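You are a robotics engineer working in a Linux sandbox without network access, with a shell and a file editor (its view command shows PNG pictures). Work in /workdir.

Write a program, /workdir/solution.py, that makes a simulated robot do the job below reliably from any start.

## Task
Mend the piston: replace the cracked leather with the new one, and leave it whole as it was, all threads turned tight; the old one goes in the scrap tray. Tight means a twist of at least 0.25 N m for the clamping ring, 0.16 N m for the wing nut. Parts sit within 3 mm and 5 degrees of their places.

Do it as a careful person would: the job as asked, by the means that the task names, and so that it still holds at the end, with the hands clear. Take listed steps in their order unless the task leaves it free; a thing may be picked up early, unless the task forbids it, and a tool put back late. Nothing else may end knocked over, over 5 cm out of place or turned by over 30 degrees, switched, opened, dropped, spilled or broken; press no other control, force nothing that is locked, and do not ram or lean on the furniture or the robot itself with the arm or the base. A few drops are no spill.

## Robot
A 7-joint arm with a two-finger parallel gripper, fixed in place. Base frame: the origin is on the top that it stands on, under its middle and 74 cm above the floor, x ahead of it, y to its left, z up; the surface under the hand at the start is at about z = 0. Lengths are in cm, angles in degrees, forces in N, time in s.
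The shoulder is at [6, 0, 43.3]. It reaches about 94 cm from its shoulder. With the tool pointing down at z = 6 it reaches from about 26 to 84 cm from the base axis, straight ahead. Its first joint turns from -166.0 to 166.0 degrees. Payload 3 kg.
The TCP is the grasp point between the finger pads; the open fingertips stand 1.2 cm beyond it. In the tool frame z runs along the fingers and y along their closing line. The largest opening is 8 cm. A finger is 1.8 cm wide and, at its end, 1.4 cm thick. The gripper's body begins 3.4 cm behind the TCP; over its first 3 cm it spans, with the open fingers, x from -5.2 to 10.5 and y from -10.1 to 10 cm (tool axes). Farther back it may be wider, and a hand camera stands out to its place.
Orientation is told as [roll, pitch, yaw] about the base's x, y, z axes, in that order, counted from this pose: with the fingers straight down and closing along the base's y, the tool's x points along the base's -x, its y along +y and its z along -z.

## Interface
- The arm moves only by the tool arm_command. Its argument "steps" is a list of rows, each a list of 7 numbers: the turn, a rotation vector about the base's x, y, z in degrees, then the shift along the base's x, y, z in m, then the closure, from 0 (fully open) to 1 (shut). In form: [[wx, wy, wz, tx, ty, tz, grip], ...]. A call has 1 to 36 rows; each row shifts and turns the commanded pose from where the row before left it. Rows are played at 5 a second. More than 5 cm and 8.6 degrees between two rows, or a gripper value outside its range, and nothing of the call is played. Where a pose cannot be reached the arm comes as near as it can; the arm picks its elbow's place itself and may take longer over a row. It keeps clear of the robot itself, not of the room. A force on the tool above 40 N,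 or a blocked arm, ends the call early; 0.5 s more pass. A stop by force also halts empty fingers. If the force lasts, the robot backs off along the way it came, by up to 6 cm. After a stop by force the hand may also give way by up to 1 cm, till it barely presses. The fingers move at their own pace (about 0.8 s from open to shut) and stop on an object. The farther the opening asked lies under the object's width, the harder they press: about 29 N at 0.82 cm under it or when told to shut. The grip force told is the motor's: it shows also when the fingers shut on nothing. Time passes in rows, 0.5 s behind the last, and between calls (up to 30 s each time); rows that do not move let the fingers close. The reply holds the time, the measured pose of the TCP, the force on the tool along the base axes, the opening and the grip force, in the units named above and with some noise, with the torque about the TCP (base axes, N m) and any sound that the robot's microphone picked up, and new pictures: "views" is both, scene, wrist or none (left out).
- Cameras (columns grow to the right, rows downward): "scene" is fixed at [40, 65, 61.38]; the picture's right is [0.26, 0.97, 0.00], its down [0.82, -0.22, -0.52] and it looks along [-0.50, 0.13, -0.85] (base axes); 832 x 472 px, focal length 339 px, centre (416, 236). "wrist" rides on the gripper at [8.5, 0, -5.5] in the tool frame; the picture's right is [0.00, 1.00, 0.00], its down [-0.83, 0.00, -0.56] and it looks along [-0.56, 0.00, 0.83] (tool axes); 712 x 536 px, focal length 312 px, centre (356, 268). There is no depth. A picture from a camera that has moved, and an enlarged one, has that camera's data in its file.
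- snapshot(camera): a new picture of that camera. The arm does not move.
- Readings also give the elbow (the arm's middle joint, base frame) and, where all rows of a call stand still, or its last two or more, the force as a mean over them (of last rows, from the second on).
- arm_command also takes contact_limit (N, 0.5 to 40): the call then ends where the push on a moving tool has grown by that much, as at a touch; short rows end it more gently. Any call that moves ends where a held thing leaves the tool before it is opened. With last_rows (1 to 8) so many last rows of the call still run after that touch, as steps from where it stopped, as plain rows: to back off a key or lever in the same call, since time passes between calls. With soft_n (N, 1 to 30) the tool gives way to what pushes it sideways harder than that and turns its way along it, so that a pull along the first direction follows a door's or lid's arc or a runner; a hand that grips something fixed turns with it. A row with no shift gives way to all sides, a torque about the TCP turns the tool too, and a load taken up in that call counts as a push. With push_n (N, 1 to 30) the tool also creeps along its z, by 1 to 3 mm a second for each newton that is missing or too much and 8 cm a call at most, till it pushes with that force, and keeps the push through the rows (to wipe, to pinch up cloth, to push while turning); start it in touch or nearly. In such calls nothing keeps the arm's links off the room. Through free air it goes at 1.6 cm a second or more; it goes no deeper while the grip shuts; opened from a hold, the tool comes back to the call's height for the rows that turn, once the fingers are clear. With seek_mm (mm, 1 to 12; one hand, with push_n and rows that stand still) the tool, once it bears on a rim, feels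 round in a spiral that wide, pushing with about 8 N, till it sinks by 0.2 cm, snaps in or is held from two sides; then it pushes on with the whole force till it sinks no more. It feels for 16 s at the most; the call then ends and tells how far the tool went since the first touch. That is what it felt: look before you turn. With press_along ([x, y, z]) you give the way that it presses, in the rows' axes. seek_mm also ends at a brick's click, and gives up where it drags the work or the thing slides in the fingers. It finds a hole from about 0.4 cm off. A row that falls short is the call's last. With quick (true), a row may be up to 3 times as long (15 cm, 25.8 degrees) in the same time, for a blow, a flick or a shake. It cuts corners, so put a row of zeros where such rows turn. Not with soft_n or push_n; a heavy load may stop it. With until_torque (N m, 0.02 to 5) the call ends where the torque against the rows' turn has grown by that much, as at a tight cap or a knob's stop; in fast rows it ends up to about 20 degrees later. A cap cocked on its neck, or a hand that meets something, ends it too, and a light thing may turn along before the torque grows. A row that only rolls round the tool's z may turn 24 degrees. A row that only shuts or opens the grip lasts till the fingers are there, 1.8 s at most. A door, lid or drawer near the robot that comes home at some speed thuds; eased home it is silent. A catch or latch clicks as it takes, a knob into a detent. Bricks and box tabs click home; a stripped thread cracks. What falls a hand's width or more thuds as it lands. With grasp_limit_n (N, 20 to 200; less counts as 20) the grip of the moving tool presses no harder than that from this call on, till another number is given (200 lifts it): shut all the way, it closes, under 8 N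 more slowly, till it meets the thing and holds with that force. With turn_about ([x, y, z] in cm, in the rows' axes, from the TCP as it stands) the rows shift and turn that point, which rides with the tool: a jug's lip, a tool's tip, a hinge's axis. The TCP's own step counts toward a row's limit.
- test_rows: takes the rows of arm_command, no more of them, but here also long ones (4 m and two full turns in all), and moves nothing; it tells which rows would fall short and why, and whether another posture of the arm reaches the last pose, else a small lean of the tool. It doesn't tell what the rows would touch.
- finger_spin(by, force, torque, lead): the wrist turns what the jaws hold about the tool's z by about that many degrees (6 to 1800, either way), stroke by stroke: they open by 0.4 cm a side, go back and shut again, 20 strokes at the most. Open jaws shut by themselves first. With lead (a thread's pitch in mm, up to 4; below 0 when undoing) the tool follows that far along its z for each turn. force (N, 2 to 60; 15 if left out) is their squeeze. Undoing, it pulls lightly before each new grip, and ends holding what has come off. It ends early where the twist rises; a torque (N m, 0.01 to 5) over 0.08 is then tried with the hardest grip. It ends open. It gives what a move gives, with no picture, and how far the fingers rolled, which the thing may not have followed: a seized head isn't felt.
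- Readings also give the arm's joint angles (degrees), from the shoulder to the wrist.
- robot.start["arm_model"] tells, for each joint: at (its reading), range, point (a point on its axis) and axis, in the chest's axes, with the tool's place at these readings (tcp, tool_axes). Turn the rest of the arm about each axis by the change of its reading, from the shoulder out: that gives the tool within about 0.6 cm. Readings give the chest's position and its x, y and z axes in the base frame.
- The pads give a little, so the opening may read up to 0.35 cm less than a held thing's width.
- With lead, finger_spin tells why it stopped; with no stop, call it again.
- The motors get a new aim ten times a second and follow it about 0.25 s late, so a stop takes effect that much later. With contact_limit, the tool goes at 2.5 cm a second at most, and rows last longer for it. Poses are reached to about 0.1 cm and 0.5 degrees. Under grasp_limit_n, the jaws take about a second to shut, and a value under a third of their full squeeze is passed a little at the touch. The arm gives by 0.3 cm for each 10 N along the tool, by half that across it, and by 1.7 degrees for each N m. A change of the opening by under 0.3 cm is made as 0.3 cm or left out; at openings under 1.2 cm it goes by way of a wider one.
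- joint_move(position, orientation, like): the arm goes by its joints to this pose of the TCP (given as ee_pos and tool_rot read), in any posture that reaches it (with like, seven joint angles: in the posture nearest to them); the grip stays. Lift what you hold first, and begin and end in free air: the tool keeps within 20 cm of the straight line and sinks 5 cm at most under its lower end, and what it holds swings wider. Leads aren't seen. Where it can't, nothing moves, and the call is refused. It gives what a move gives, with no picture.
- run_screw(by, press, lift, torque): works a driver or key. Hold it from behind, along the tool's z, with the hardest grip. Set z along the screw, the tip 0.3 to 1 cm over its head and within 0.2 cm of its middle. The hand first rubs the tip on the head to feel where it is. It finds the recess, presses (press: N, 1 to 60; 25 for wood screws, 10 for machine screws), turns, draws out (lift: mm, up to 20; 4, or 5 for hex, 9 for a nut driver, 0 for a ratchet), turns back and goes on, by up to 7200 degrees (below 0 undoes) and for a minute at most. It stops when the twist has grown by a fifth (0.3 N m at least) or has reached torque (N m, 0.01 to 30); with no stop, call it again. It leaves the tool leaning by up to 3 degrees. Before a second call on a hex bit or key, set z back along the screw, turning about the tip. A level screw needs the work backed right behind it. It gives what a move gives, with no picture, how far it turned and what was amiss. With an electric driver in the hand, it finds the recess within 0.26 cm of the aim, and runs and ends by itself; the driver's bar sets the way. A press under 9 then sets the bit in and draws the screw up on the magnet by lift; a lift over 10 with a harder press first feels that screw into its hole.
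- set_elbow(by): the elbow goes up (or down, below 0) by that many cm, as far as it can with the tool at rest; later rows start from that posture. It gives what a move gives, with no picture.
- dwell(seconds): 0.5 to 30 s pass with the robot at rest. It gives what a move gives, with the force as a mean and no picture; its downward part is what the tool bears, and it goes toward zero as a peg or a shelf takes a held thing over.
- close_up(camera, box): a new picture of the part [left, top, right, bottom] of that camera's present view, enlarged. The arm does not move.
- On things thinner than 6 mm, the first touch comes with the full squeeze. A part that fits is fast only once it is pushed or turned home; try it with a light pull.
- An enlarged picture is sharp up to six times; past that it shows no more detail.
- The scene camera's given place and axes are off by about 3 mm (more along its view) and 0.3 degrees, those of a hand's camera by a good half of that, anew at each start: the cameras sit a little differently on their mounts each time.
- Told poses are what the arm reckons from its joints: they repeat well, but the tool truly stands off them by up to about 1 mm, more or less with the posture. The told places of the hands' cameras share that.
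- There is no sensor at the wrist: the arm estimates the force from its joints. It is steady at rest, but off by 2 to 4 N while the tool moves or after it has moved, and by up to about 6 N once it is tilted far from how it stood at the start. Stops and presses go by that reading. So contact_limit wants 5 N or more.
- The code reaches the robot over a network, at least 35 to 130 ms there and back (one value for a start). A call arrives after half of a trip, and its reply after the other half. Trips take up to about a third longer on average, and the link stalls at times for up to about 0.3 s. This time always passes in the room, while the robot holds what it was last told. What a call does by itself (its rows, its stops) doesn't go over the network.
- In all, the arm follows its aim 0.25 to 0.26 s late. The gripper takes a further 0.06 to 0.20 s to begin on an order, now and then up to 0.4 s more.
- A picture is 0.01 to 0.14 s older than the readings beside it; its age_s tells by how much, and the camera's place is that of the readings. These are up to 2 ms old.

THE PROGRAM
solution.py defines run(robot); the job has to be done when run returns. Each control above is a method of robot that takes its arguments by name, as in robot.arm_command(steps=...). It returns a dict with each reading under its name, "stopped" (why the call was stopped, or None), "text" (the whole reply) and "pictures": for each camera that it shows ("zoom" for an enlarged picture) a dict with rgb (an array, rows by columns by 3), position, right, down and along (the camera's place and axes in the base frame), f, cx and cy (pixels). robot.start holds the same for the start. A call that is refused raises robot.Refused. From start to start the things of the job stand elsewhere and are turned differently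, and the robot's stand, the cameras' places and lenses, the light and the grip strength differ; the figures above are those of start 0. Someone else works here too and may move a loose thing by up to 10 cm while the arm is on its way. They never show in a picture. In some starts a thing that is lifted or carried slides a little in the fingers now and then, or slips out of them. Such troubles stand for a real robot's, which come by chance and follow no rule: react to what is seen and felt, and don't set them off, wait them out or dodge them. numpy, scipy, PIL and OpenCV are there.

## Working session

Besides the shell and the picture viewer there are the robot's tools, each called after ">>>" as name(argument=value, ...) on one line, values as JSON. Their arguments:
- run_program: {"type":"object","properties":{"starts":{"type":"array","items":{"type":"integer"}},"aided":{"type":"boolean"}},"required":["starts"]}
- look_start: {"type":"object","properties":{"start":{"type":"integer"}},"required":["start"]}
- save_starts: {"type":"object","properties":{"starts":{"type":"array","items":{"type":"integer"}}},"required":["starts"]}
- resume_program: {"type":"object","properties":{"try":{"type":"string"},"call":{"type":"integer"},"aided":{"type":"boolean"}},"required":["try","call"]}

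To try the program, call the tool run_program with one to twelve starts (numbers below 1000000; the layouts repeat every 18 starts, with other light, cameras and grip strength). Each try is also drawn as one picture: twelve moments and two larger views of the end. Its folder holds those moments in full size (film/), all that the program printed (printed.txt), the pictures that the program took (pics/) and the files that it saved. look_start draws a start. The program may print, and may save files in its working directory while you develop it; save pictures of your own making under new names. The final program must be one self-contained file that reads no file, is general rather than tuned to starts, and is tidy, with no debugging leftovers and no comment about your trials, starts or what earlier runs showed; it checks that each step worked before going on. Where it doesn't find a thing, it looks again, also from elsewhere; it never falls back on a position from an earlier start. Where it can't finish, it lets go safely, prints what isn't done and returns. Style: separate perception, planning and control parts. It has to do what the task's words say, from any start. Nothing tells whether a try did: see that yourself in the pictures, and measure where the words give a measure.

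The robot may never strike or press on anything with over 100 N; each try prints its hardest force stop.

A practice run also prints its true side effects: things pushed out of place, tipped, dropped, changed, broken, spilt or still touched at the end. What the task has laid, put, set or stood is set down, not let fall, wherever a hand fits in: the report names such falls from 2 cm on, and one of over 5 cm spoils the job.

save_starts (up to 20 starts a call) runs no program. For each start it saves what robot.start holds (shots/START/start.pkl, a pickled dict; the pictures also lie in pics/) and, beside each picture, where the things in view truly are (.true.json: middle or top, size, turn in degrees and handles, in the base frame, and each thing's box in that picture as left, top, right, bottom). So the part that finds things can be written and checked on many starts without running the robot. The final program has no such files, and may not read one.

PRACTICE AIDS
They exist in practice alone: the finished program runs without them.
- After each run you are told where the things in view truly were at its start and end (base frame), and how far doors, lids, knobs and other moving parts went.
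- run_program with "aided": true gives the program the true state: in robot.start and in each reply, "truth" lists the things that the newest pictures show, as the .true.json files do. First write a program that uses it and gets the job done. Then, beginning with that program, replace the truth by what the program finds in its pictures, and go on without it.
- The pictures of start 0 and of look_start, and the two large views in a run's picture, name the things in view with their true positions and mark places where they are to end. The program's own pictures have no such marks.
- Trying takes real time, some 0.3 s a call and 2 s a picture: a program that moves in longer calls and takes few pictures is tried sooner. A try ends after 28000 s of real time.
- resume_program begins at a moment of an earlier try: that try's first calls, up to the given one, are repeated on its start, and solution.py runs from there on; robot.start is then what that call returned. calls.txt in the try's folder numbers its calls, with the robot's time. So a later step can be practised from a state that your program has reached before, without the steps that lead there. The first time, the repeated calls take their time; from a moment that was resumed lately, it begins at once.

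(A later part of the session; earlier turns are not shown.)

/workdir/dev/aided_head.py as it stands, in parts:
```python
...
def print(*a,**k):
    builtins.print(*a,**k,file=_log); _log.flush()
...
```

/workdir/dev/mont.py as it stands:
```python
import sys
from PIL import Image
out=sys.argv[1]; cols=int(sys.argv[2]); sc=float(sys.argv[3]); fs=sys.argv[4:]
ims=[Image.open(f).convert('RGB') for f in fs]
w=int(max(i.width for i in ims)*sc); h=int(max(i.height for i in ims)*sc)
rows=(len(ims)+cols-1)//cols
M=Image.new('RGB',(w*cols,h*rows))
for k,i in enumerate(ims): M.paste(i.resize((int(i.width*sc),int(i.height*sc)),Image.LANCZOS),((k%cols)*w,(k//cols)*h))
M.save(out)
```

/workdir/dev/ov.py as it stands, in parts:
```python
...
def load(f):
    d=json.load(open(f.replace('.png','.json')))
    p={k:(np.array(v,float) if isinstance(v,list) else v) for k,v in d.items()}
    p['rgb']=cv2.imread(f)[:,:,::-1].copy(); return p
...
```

```bash
cd /workdir; python3 dev/mont.py pics/m_w.png 4 0.55 shots/{0,1,2,3,4,5,6,7,8,9,10,11}/pics/000_wrist.png; python3 dev/mont.py pics/m_s.png 3 0.6 shots/{0,1,2,3,4,5,6,7,8,9,10,11}/pics/000_scene.png; cat shots/1/pics/000_wrist.json; python3 - <<'E'
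import pickle,json,numpy as np
for s in range(18):
    d=pickle.load(open(f'shots/{s}/start.pkl','rb'))
    T={}
    for c in ('wrist','scene'):
        for t in json.load(open(f'shots/{s}/pics/000_{c}.true.json'))['things']: T[t['name']]=t
    g=lambda n:(T[n].get('centre') or T[n].get('top'))[:2]+[T[n].get('yaw')] if n in T else None
    print(s,d['ee_pos'],d['tool_rot'],'P',g('wing nut'),'N',g('new leather'),'T',g('pist scrap'),'L',g('leaflet'),[ (n,g(n)) for n in T if n not in('wing nut','new leather','pist scrap','leaflet','valve rubber','valve weight','clamping ring','cracked leather')])
print(d.keys()); print(d['arm_model'])
E
```

```text
{"position": [23.59, 41.7, 39.54], "right": [-0.0002, 1.0, -0.0005], "down": [0.8265, 0.0004, 0.5628], "along": [0.5628, -0.0003, -0.8265], "f": 311.6, "cx": 356.0, "cy": 268.0, "age_s": 0.017}0 [20.25, 49.88, 34.95] [-0.1, 0.0, 0.1] P [20.5, 46.0, 45.0] N [28.3, 59.8, -61.0] T [41.9, 75.2, 83.0] L [-11.2, 55.1, 36.0] []
1 [32.16, 41.65, 34.03] [0.0, 0.0, -0.1] P [57.0, 13.0, 0.0] N [70.6, 5.1, -84.0] T [82.3, 13.6, 104.0] L [23.5, 42.8, 0.0] []
2 [43.91, 6.76, 33.61] [0.0, -0.1, -0.1] P [42.0, 23.0, 0.0] N [59.8, 31.0, 36.0] T [69.3, 10.7, 98.0] L None [('scrap tray', [69.3, 10.7, 98.0])]
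3 [43.83, 20.79, 34.41] [0.1, 0.0, 0.0] P [47.0, 23.0, 0.0] N [55.6, 25.4, -133.0] T [85.3, 24.5, -14.0] L [27.6, 48.3, -4.0] [('parts rest', [20.0, 20.0, 0.0])]
4 [48.65, -2.64, 36.0] [0.0, 0.1, -0.1] P [52.0, 8.0, 0.0] N [60.6, 22.4, 67.0] T [78.5, 9.1, 95.0] L None [('parts rest', [25.0, 5.0, 0.0])]
5 [25.66, 39.52, 39.49] [0.0, 0.0, 0.0] P [52.0, 23.0, 0.0] N [66.3, 19.7, -71.0] T [86.0, 20.5, 1.0] L [37.6, 45.7, -8.0] [('parts rest', [25.0, 20.0, 0.0])]
6 [48.64, -1.72, 37.63] [0.0, 0.0, -0.1] P [37.0, 23.0, 0.0] N [57.4, 8.9, 98.0] T [60.8, 24.2, -33.0] L None []
7 [42.99, -22.45, 34.82] [0.0, 0.0, -0.1] P [52.0, 13.0, 0.0] N [61.9, 1.2, -107.0] T [81.5, 22.2, -18.0] L None []
8 [43.93, 4.4, 32.89] [0.0, 0.0, -0.1] P [52.0, 8.0, 0.0] N [62.9, 10.2, 63.0] T [84.8, 13.7, -48.0] L [19.1, 28.7, -6.0] [('parts rest', [25.0, 5.0, 0.0])]
9 [51.96, -5.51, 35.82] [0.0, 0.1, -0.1] P [37.0, 23.0, 0.0] N [44.7, 41.0, -83.0] T [53.7, 22.0, -156.0] L None [('scrap tray', [53.7, 22.0, -156.0])]
10 [46.25, 26.22, 32.7] [0.0, 0.0, -0.1] P [42.0, 23.0, 0.0] N [53.4, 29.1, -144.0] T [69.4, 26.8, 126.0] L [23.1, 48.4, 10.0] [('scrap tray', [69.4, 26.8, 126.0])]
11 [41.69, 24.79, 41.78] [0.0, 0.0, -0.1] P [47.0, 18.0, 0.0] N [69.0, 15.1, -44.0] T [75.0, 29.9, 36.0] L None []
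12 [44.44, 14.52, 39.88] [0.0, 0.0, -0.1] P [57.0, 13.0, 0.0] N [68.4, 8.8, -3.0] T [89.9, 12.9, 16.0] L [27.5, 37.7, 17.0] [('parts rest', [30.0, 10.0, 0.0])]
13 [46.65, 13.23, 39.55] [0.0, 0.1, 0.0] P [47.0, 18.0, 0.0] N [63.1, 26.7, -83.0] T [82.2, 26.1, -34.0] L None []
14 [42.75, -30.19, 42.69] [-0.1, -0.1, 0.0] P [57.0, 13.0, 0.0] N [75.6, 7.3, -167.0] T [89.7, 11.8, -176.0] L None []
15 [34.6, 34.45, 35.24] [-0.1, 0.0, -0.2] P [57.0, 28.0, 0.0] N [75.0, 23.6, 84.0] T [89.7, 16.9, -5.0] L [39.3, 52.5, 16.0] [('parts rest', [30.0, 25.0, 0.0])]
16 [47.28, -2.71, 40.7] [0.0, 0.0, 0.0] P [52.0, 18.0, 0.0] N [74.4, 14.8, -42.0] T [88.2, 8.0, 21.0] L None []
17 [24.19, 32.87, 33.45] [0.0, 0.0, -0.1] P [47.0, 18.0, 0.0] N [55.4, 14.0, 34.0] T [69.4, 25.5, 17.0] L [20.7, 42.9, 20.0] [('parts rest', [20.0, 15.0, 0.0])]
dict_keys(['stopped', 'text', 't', 'ee_pos', 'tool_rot', 'contact_force', 'moment', 'gripper_width', 'grasp_force', 'joint angles', 'elbow', 'chest position', 'chest axes', 'pictures', 'arm_model'])
{'at': [58.68, -21.77, 2.52, 157.15, 1.3, 44.64, 60.15], 'range': [[-164.0, 164.0], [-99.0, 99.0], [-164.0, 164.0], [6.0, 174.0], [-164.0, 164.0], [-33.0, 179.0], [-209.0, 119.0]], 'point': [[6.0, 0.0, 0.0], [6.0, 0.0, 0.0], [-0.09, -10.01, 29.35], [3.58, -3.28, 32.41], [19.79, 25.27, 10.86], [19.79, 25.27, 10.86], [24.18, 32.89, 0.16]], 'axis': [[0.0, 0.0, 1.0], [-0.8543, 0.5199, 0.0], [-0.1928, -0.3168, 0.9287], [-0.8747, 0.4845, -0.0163], [0.3504, 0.6086, -0.7119], [-0.8669, 0.4986, -0.0004], [0.0001, -0.0007, -1.0]], 'slides': [False, False, False, False, False, False, False], 'tcp': [24.18, 32.88, -9.84], 'tool_axes': [[-1.0, 0.0009, -0.0001], [0.0009, 1.0, -0.0007], [0.0001, -0.0007, -1.0]]}
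```

View /workdir/pics/m_w.png

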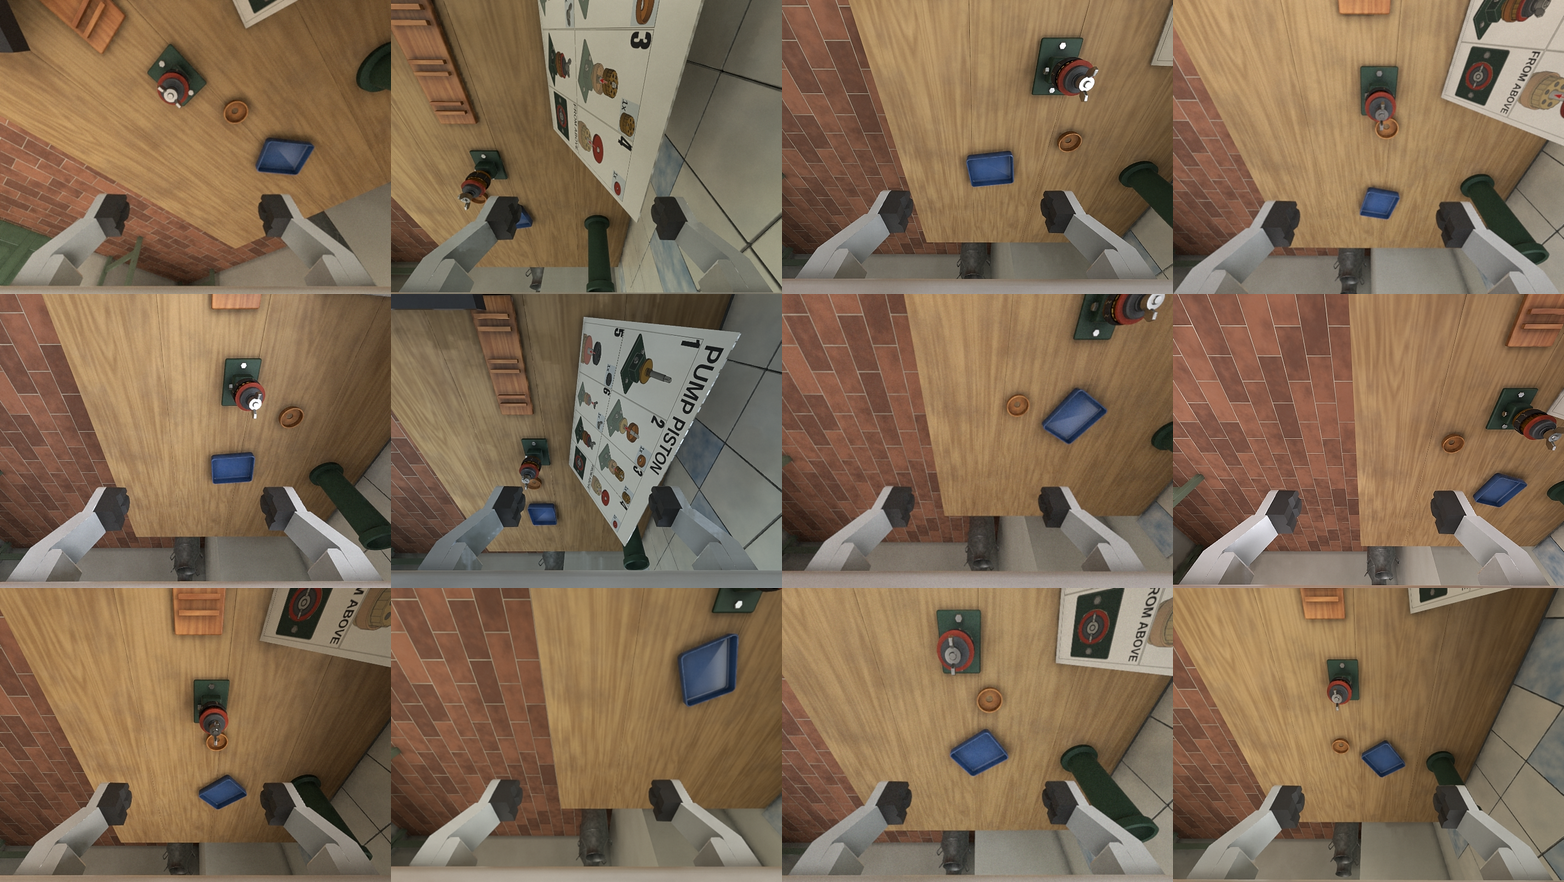

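View /workdir/pics/m_s.png

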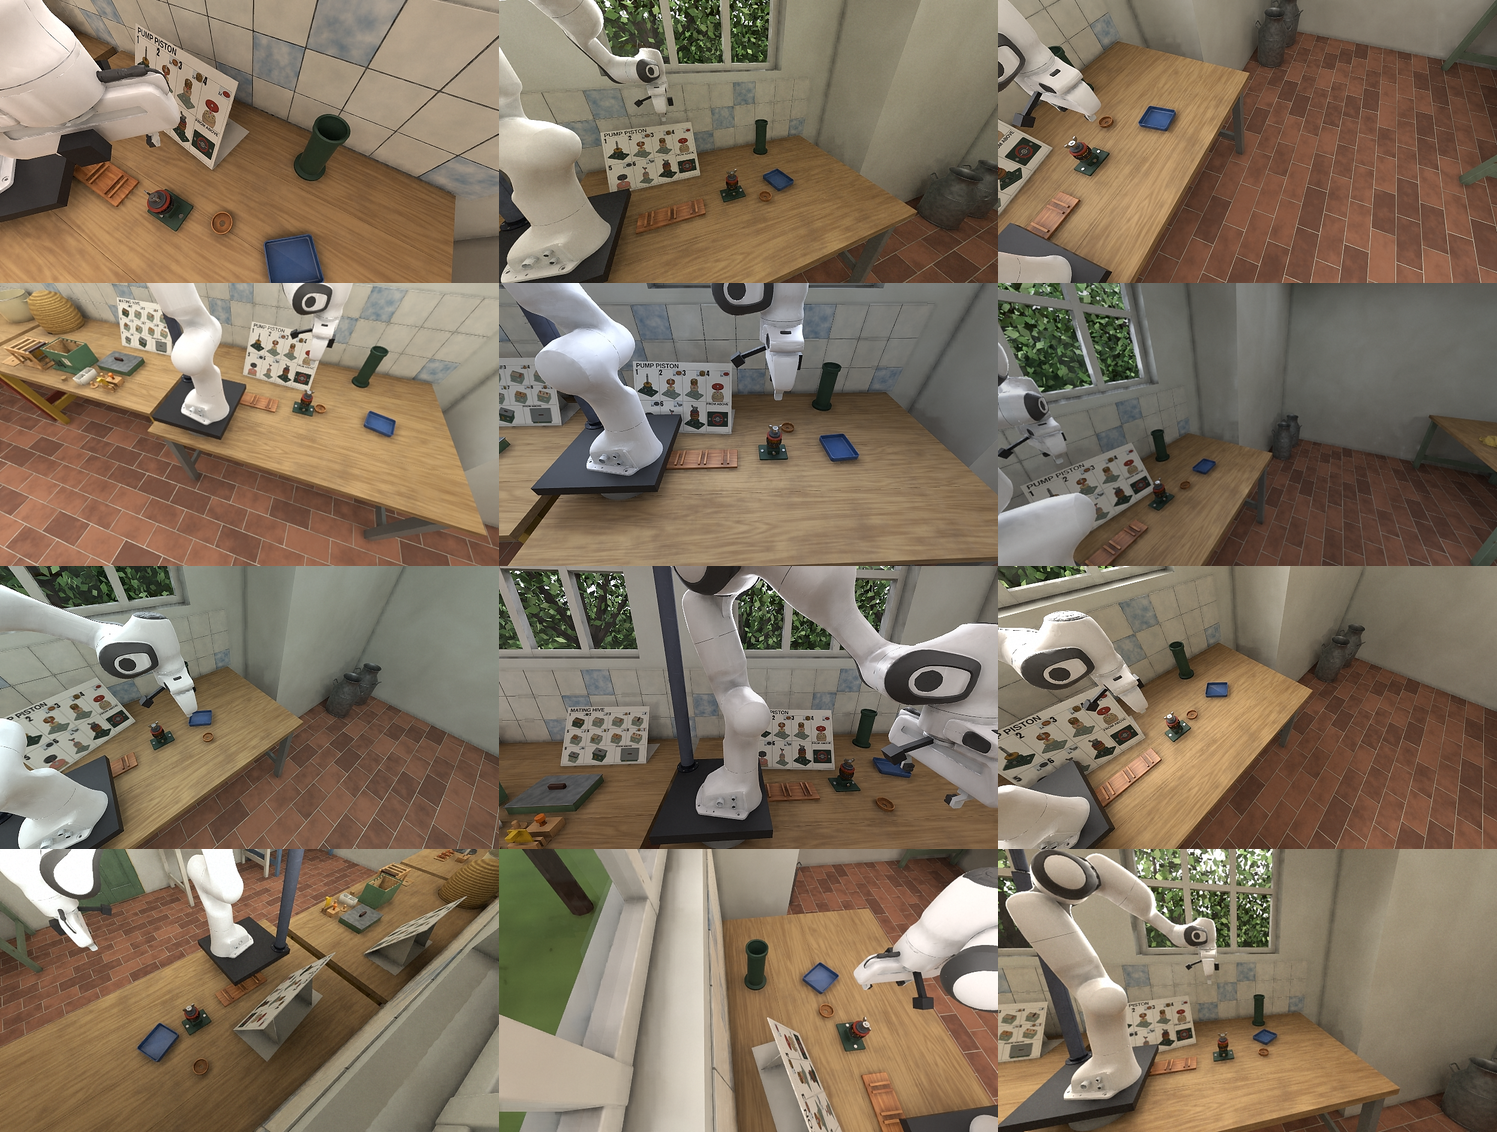

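```bash
cd /workdir; for d in runs/0{02,03,04,05,06,07,08,09,10,11,12,13,14,15,17}*; do echo $d $(ls $d/pics/*.png 2>/dev/null | xargs -n1 basename | tr '\n' ' '); done; ls runs/016_start1/pics/*.png
```

```text
runs/002_start5 000_scene.png 000_wrist.png 001_zoom.png 002_zoom.png 005_zoom.png 006_zoom.png 007_zoom.png 009_zoom.png 010_wrist.png 014_zoom.png 019_zoom.png 024_zoom.png 028_zoom.png
runs/003_start5 000_scene.png 000_wrist.png 006_zoom.png 010_zoom.png 012_zoom.png 015_zoom.png 018_zoom.png 019_wrist.png
runs/004_start5 000_scene.png 000_wrist.png 100_zoom.png 102_zoom.png
runs/005_start5 114_zoom.png 120_zoom.png 122_zoom.png 135_zoom.png 138_zoom.png 140_zoom.png 150_zoom.png 154_zoom.png
runs/006_start5 159_zoom.png 217_zoom.png 219_zoom.png
runs/007_start5 221_zoom.png 232_zoom.png 237_zoom.png 239_zoom.png 242_zoom.png 244_zoom.png 247_wrist.png 249_zoom.png 250_zoom.png 256_zoom.png
runs/008_start5 304_zoom.png 309_zoom.png 312_zoom.png 314_zoom.png 318_zoom.png
runs/009_start5 322_zoom.png 328_zoom.png
runs/010_start5
runs/011_start5
runs/012_start5 000_scene.png 000_wrist.png
runs/013_start5 161_zoom.png
runs/014_start5
runs/015_start5 576_zoom.png 582_zoom.png 606_zoom.png 612_zoom.png 636_zoom.png 643_zoom.png 662_zoom.png
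runs/017_start2 233_zoom.png
runs/016_start1/pics/000_scene.png
runs/016_start1/pics/000_wrist.png
runs/016_start1/pics/002_wrist.png
runs/016_start1/pics/003_wrist.png
runs/016_start1/pics/004_scene.png
runs/016_start1/pics/227_wrist.png
runs/016_start1/pics/244_wrist.png
runs/016_start1/pics/293_wrist.png
runs/016_start1/pics/309_wrist.png
runs/016_start1/pics/325_wrist.pngbasename: missing operand
Try 'basename --help' for more information.
basename: missing operand
Try 'basename --help' for more information.
basename: missing operand
Try 'basename --help' for more information.
```

```bash
cd /workdir; python3 dev/mont.py pics/m1.png 5 0.45 runs/002_start5/pics/*zoom.png runs/003_start5/pics/*zoom.png runs/004_start5/pics/*zoom.png runs/006_start5/pics/*zoom.png;  python3 dev/mont.py pics/m2.png 5 0.45 runs/005_start5/pics/*zoom.png runs/007_start5/pics/*zoom.png runs/008_start5/pics/*zoom.png runs/009_start5/pics/*zoom.png runs/017_start2/pics/*zoom.png; python3 -c "
from PIL import Image
print(Image.open('pics/m1.png').size,Image.open('pics/m2.png').size)"
```

```text
(1600, 964) (1870, 1205)
```

View /workdir/pics/m1.png

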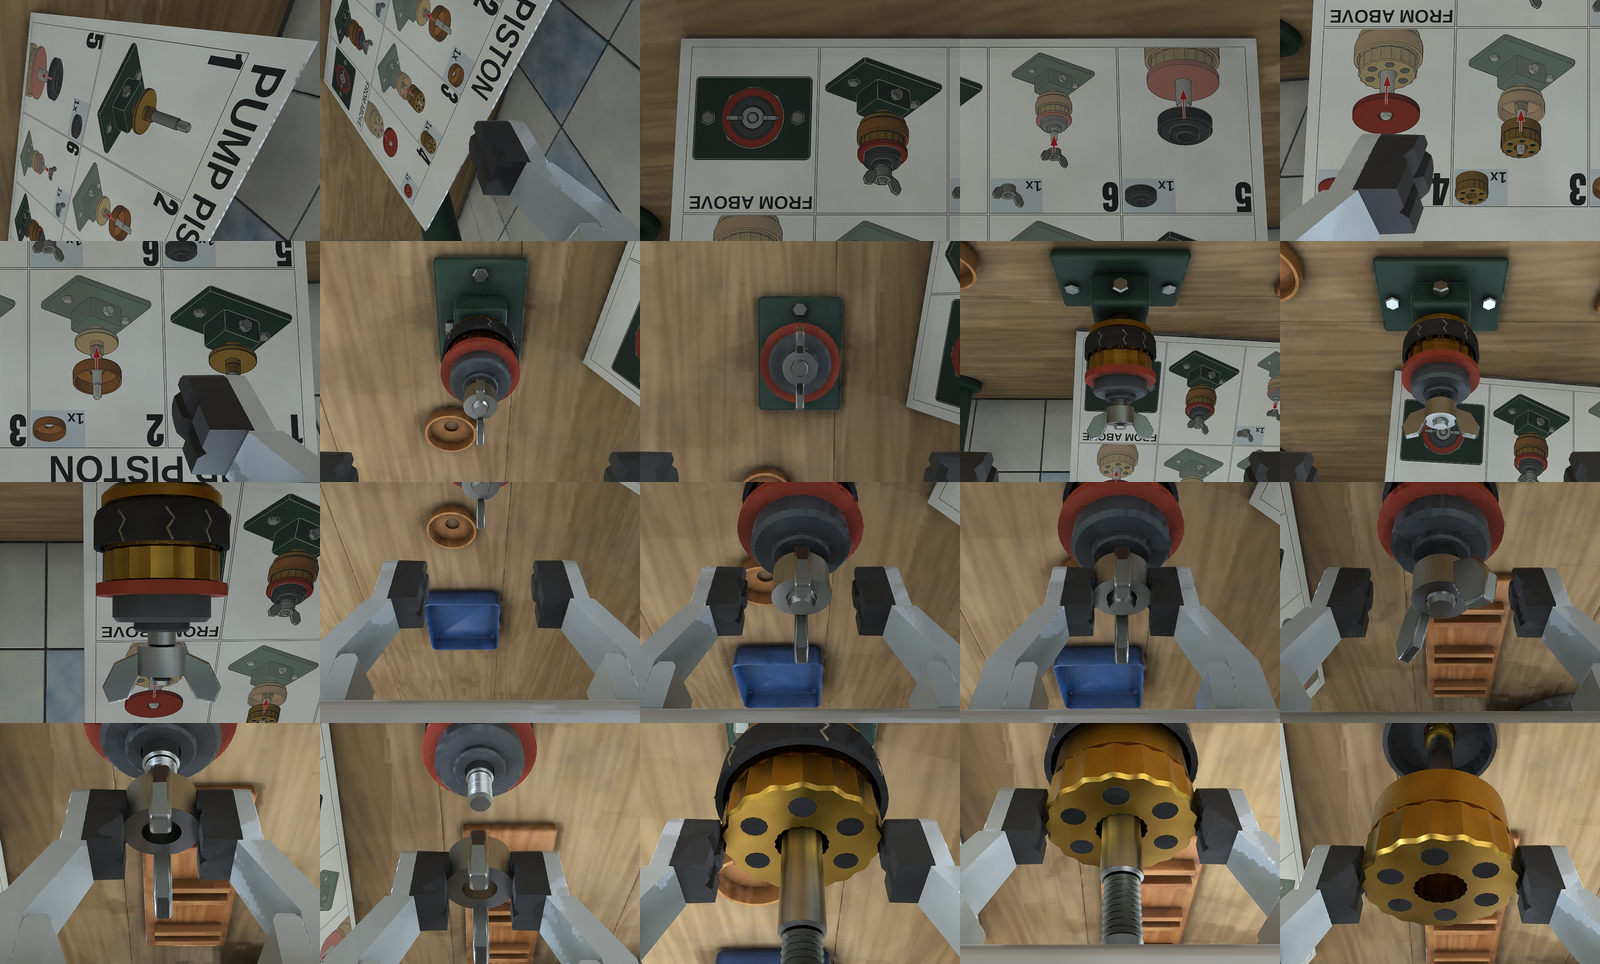

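View /workdir/pics/m2.png

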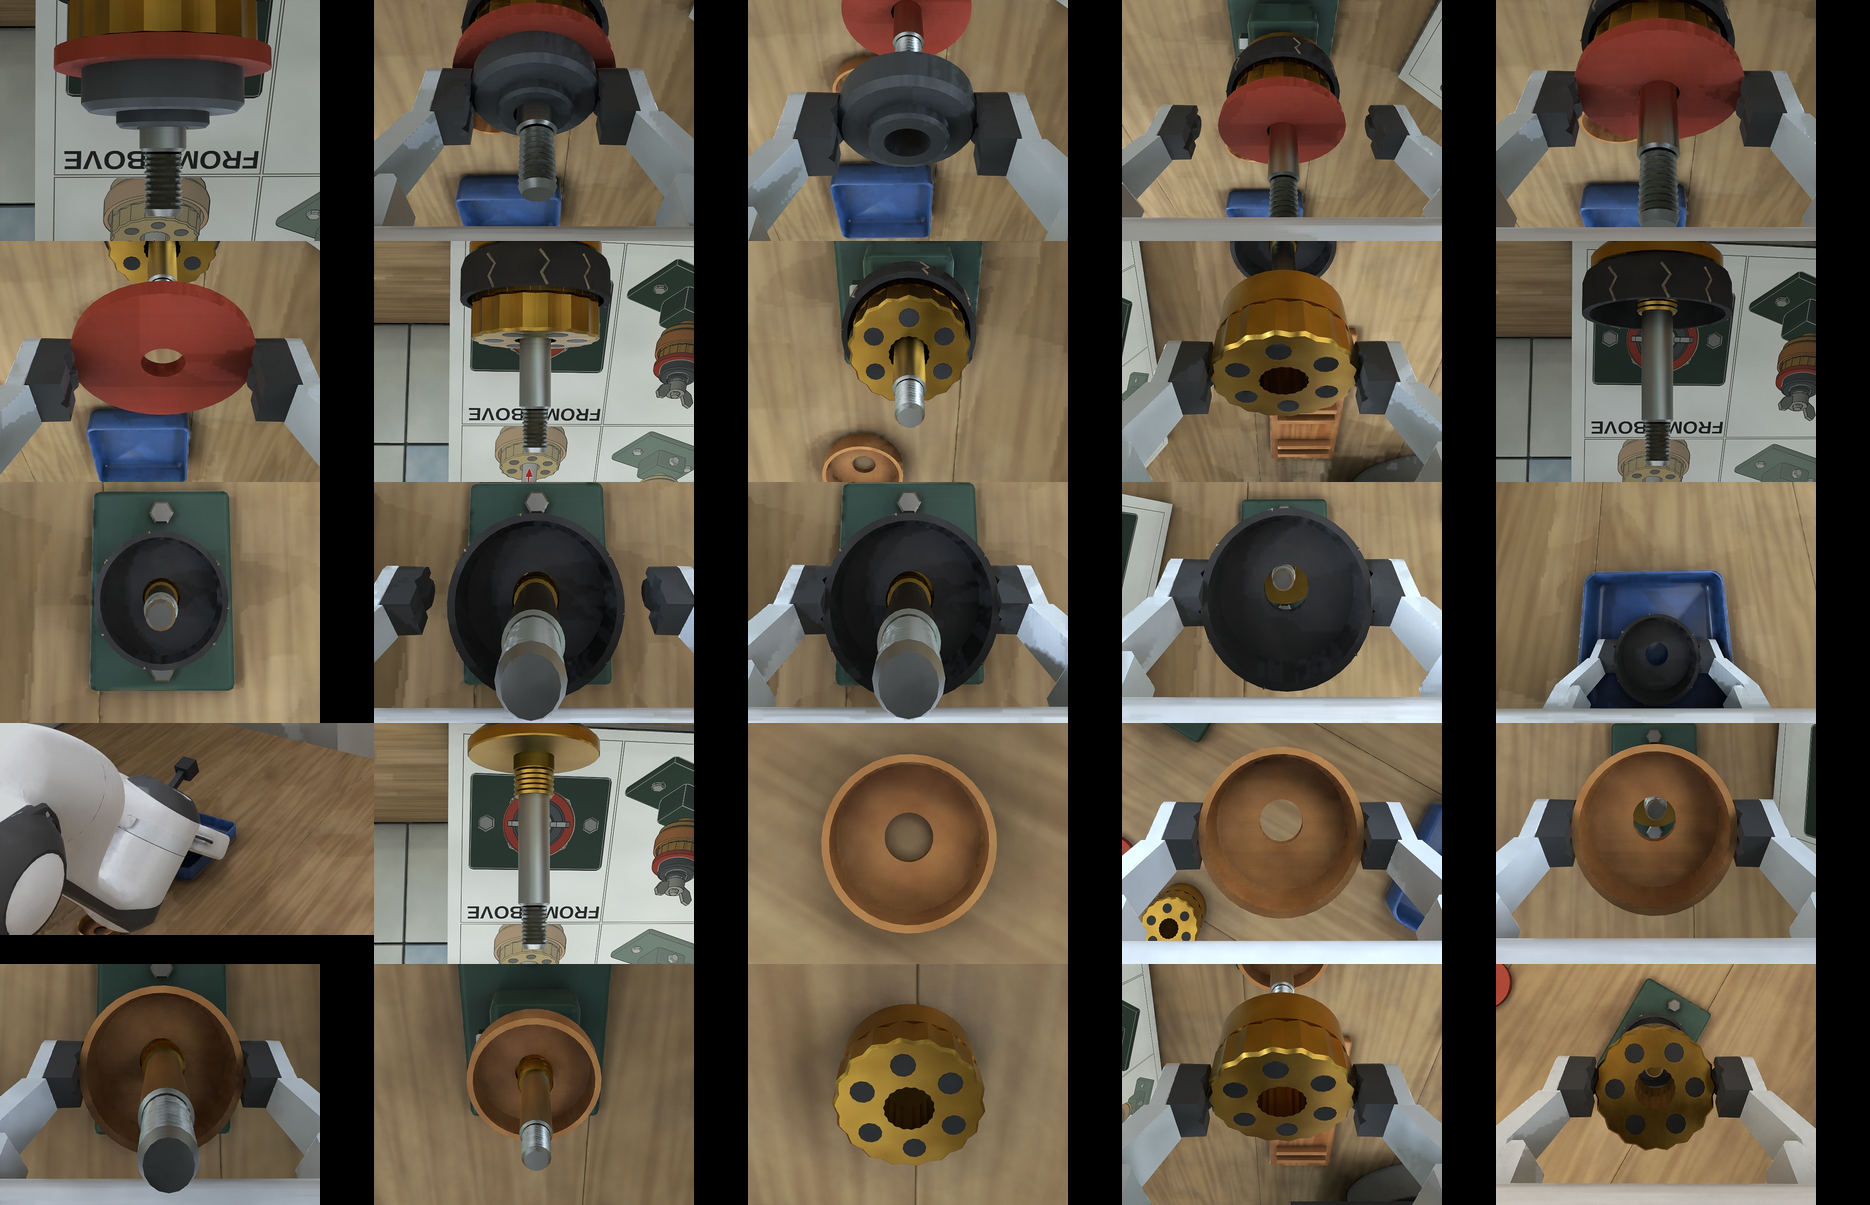

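```bash
cd /workdir; tail -75 runs/016_start1/log.txt | grep -v "^grip\|^ret" | cut -c1-230 | sed "s/'name'.*'centre'//; s/'size.*'yaw'/yaw/; s/'foot.*//" ; echo; tail -32 runs/017_start2/log.txt | cut -c1-200 | grep -v "^grip\|^ret"
```

```text
go t 474.8 [45.02, -6.11, 19.17] [0.2, -0.1, 0.2] F [-0.7, 2.5, 0.1] Mz 0.0 w 6.97 0.0   
go t 477.0 [45.07, -5.96, 8.97] [0.2, 0.0, 0.2] F [-0.5, 1.1, 0.9] Mz 0.07 w 7.97 0.0   
go t 478.1 [45.02, -6.02, 3.84] [0.2, 0.0, 0.2] F [0.2, 2.5, 1.6] Mz -0.05 w 7.97 0.1   
go t 479.7 [44.97, -6.03, 1.47] [0.2, -0.1, 0.1] F [0.1, 2.6, -0.5] Mz 0.08 w 7.97 0.1   
lift t 482.6 [44.95, -5.99, 15.54] [0.2, 0.0, 0.1] F [-0.4, 0.7, -0.6] Mz -0.07 w 1.95 38.1 held [-0.05 -0.01  0.24] tilt 0  
carry t 487.9 [57.01, 13.09, 15.61] [0.0, -0.1, 179.9] F [-0.1, 2.1, -1.0] Mz 0.05 w 1.95 38.3 held [-0.11 -0.01  0.21] tilt 0  
align t 488.7 [57.04, 12.94, 15.61] [0.0, -0.1, 179.8] F [-0.3, 2.3, -1.4] Mz 0.02 w 1.95 38.1 held [-0.04 -0.06  0.21] tilt 0  
align t 489.5 [57.03, 12.95, 15.61] [0.0, -0.1, 179.8] F [-0.3, 2.5, -1.4] Mz 0.02 w 1.95 37.7 held [-0.03 -0.05  0.21] tilt 0  
down t 491.8 [57.06, 12.96, 14.21] [0.0, -0.1, 179.8] F [-0.5, 2.4, 0.2] Mz 0.11 w 1.92 37.9 held [-0.06 -0.04  0.31] tilt 0 stopped in row 8: the force on the tool changed by as much as was aske 
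turn t 496.9 [56.97, 12.96, 14.12] [0.0, 0.0, 0.3] F [-4.8, 3.0, 3.8] Mz 0.08 w 1.92 38.3   
     {: [57.0, 13.0, 13.8], yaw: -180.0, 'tilt': 0, 
turn t 508.8 [57.04, 12.99, 13.86] [0.2, 0.1, -0.3] F [1.7, -0.6, -1.1] Mz -0.06 w 1.95 38.0   
     {: [57.0, 13.0, 13.8], yaw: 0.0, 'tilt': 0, 
turn t 520.8 [57.0, 12.97, 13.87] [0.1, -0.1, -0.2] F [3.3, 3.1, -0.4] Mz -0.02 w 1.95 38.6   
     {: [57.0, 13.0, 13.7], yaw: 180.0, 'tilt': 0, 
turn t 531.0 [57.09, 13.0, 13.88] [0.2, -0.1, -0.5] F [3.6, 2.0, 0.4] Mz 0.06 w 1.92 38.3   
     {: [57.0, 13.0, 13.6], yaw: 0.0, 'tilt': 0, 
turn t 541.0 [57.09, 12.97, 13.8] [0.2, -0.1, -0.6] F [3.5, 2.8, -0.7] Mz 0.12 w 1.92 37.9   
     {: [57.0, 13.0, 13.5], yaw: 179.0, 'tilt': 0, 
turn t 551.4 [57.03, 12.97, 13.88] [0.1, -0.2, -0.7] F [1.9, 2.5, 0.3] Mz 0.15 w 1.92 37.5   
     {: [57.0, 13.0, 13.5], yaw: -1.0, 'tilt': 0, 
turn t 561.8 [57.1, 12.98, 13.7] [0.2, -0.2, -0.8] F [3.9, 1.6, -0.1] Mz 0.04 w 1.92 37.9   
     {: [57.0, 13.0, 13.4], yaw: 179.0, 'tilt': 0, 
turn t 572.7 [57.04, 12.97, 13.63] [0.0, -0.2, -0.9] F [4.3, 2.6, -1.4] Mz -0.04 w 1.92 37.9   
     {: [57.0, 13.0, 13.3], yaw: -2.0, 'tilt': 0, 
turn t 584.5 [57.06, 12.99, 13.59] [0.1, -0.2, -1.0] F [2.9, 0.9, 0.5] Mz 0.08 w 1.92 37.9   
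     {: [57.0, 13.0, 13.2], yaw: 178.0, 'tilt': 0, 
turn t 594.8 [57.04, 12.98, 13.42] [0.1, -0.2, -0.9] F [3.5, 1.6, -1.0] Mz 0.02 w 1.92 38.4   
     {: [57.0, 13.0, 13.2], yaw: -1.0, 'tilt': 0, 
turn t 605.4 [57.07, 12.98, 13.42] [0.1, -0.2, -1.2] F [2.6, 2.1, 0.5] Mz 0.11 w 1.92 38.1   
     {: [57.0, 13.0, 13.1], yaw: 179.0, 'tilt': 0, 
turn t 616.2 [57.04, 12.99, 13.41] [0.2, -0.1, -0.9] F [2.7, 0.8, -0.6] Mz 0.23 w 1.95 37.8   
     {: [57.0, 13.0, 13.0], yaw: 2.0, 'tilt': 0, 
turn t 623.5 [57.04, 12.93, 13.34] [-0.1, -0.1, 141.7] F [1.3, 1.3, -1.0] Mz 0.29 w 1.95 38.0  stopped in row 7: the torque grew by the amount asked; the commanded p 
     {: [57.0, 13.0, 13.0], yaw: 0.0, 'tilt': 0, 
go t 625.7 [57.01, 12.95, 21.33] [-0.1, 0.0, 141.1] F [0.8, 3.1, -0.9] Mz -0.07 w 6.79 0.0   

     [42.0, 23.0, 8.1] 1.0 0 [-0.21, -0.18, -0.09]
turn t 414.0 [42.03, 22.96, 9.84] [0.2, 37.7, -90.0] F [0.7, -0.2, 2.7] Mz -0.13 w 4.93 32.2   
     [42.0, 23.0, 8.1] -119.0 0 [-0.26, 0.01, -0.13]
turn t 425.2 [42.01, 22.99, 9.93] [0.2, 37.9, -89.9] F [-3.7, 0.1, 1.5] Mz -0.18 w 4.93 31.8   
     [42.0, 23.0, 8.0] 121.0 0 [-0.27, -0.21, -0.18]
turn t 436.7 [42.04, 22.98, 9.76] [-0.1, 38.0, -90.0] F [-4.0, -0.9, 1.8] Mz -0.13 w 4.93 32.3   
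     [42.0, 23.0, 7.9] 1.0 0 [-0.17, 0.03, -0.13]
turn t 449.5 [42.04, 22.98, 9.69] [-0.1, 38.0, -89.9] F [-0.6, -0.2, 1.9] Mz -0.17 w 4.93 32.1   
     [42.0, 23.0, 7.9] -119.0 0 [-0.29, -0.04, -0.17]
turn t 461.9 [42.02, 23.0, 9.7] [0.0, 38.0, -90.0] F [1.2, -1.8, 0.5] Mz -0.11 w 4.93 32.2   
     [42.0, 23.0, 7.8] 121.0 0 [-0.12, 0.06, -0.11]
turn t 471.3 [42.06, 23.0, 9.62] [0.0, 37.8, 7.0] F [-1.9, 0.5, 1.5] Mz -0.52 w 4.78 26.9  stopped in row 6: the torque grew by the amount asked; the commanded p 
     [42.0, 23.0, 7.8] 112.0 0 [-0.12, -0.34, -0.52]
```

```bash
cd /workdir; sed -n 1,200p runs/016_start1/printed.txt | cut -c1-400 | head -30; ls runs/016_start1 runs/016_start1/pics | head -40; cat runs/016_start1/pics/227_wrist.json; grep -n "stopped\|^down\|^set" runs/016_start1/log.txt | cut -c1-260 | head -30
```

```text
runs/016_start1:
calls.txt
film
film.png
log.txt
pics
printed.txt
solution.py

runs/016_start1/pics:
000_scene.json
000_scene.png
000_wrist.json
000_wrist.png
002_wrist.json
002_wrist.png
003_wrist.json
003_wrist.png
004_scene.json
004_scene.png
227_wrist.json
227_wrist.png
244_wrist.json
244_wrist.png
293_wrist.json
293_wrist.png
309_wrist.json
309_wrist.png
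325_wrist.json
325_wrist.png
{"position": [70.34, 8.09, 18.74], "right": [0.9969, 0.0784, 0.0021], "down": [0.0782, -0.9918, -0.1019], "along": [-0.006, 0.1018, -0.9948], "f": 311.6, "cx": 356.0, "cy": 268.0, "age_s": 0.027}80:set t 129.1 [45.01, -6.05, 1.43] [-0.1, -0.1, -0.1] F [0.8, 1.5, -0.8] Mz -0.03 w 1.95 37.9 held [0.01 0.05 0.23] tilt 0 stopped in row 6: the force on the tool changed by as much as was aske 
93:set t 147.0 [53.08, -6.07, 1.42] [-0.1, -0.1, -0.1] F [-0.9, 0.7, 2.0] Mz 0.13 w 3.97 38.3 held [-0.02 -0.03  0.62] tilt 0 stopped in row 6: the force on the tool changed by as much as was aske 
106:set t 166.8 [60.99, -5.99, 1.29] [-0.2, 0.0, -0.1] F [-0.4, 0.8, 1.5] Mz 0.07 w 5.21 37.4 held [-0.11 -0.01  0.99] tilt 0 stopped in row 7: the force on the tool changed by as much as was aske 
169:set t 268.4 [68.97, -6.07, 3.07] [0.1, -0.1, 0.0] F [0.5, 2.1, -1.7] Mz 0.05 w 4.93 38.5 held [ 0.07 -0.03  1.67] tilt 0 stopped in row 6: the force on the tool changed by as much as was aske 
181:go t 291.6 [76.97, -5.98, 1.77] [0.0, 39.9, -90.1] F [-0.2, 1.7, 3.7] Mz 0.03 w 5.61 38.1 held [-0.34  0.03  0.85] tilt 0 stopped in row 6: the force on the tool changed by as much as was aske 
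195:down t 316.3 [57.34, 12.99, 7.77] [0.1, 40.0, 0.0] F [-1.9, 4.0, 1.0] Mz 0.49 w 5.61 37.8 held [-0.3   0.01  0.89] tilt 0 stopped in row 35: the force on the tool changed by as much as was ask 
209:down t 342.9 [57.08, 12.95, 10.34] [-0.2, 0.0, 179.7] F [-0.8, 1.5, -1.8] Mz 0.19 w 4.93 38.1 held [-0.08 -0.04  1.74] tilt 0 stopped in row 31: the force on the tool changed by as much as was ask 
245:turn t 426.5 [56.96, 12.98, 10.46] [0.2, 0.0, -1.0] F [1.7, 0.9, -0.2] Mz -0.11 w 1.18 37.6  stopped in row 23: the held thing left the tool; the commanded pose is 
260:down t 447.8 [57.07, 12.96, 10.46] [0.1, 0.0, 0.2] F [-0.4, 2.1, -0.1] Mz 0.04 w 5.21 37.7 held [-0.03  0.04  0.96] tilt 0 stopped in row 23: the force on the tool changed by as much as was ask 
274:down t 469.8 [57.04, 12.95, 11.16] [0.2, 0.0, 0.2] F [-1.7, 0.9, 0.6] Mz 0.07 w 3.97 37.5 held [0.04 0.05 0.66] tilt 0 stopped in row 20: the force on the tool changed by as much as was ask 
288:down t 491.8 [57.06, 12.96, 14.21] [0.0, -0.1, 179.8] F [-0.5, 2.4, 0.2] Mz 0.11 w 1.92 37.9 held [-0.06 -0.04  0.31] tilt 0 stopped in row 8: the force on the tool changed by as much as was aske 
349:turn t 623.5 [57.04, 12.93, 13.34] [-0.1, -0.1, 141.7] F [1.3, 1.3, -1.0] Mz 0.29 w 1.95 38.0  stopped in row 7: the torque grew by the amount asked; the commanded p 
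```

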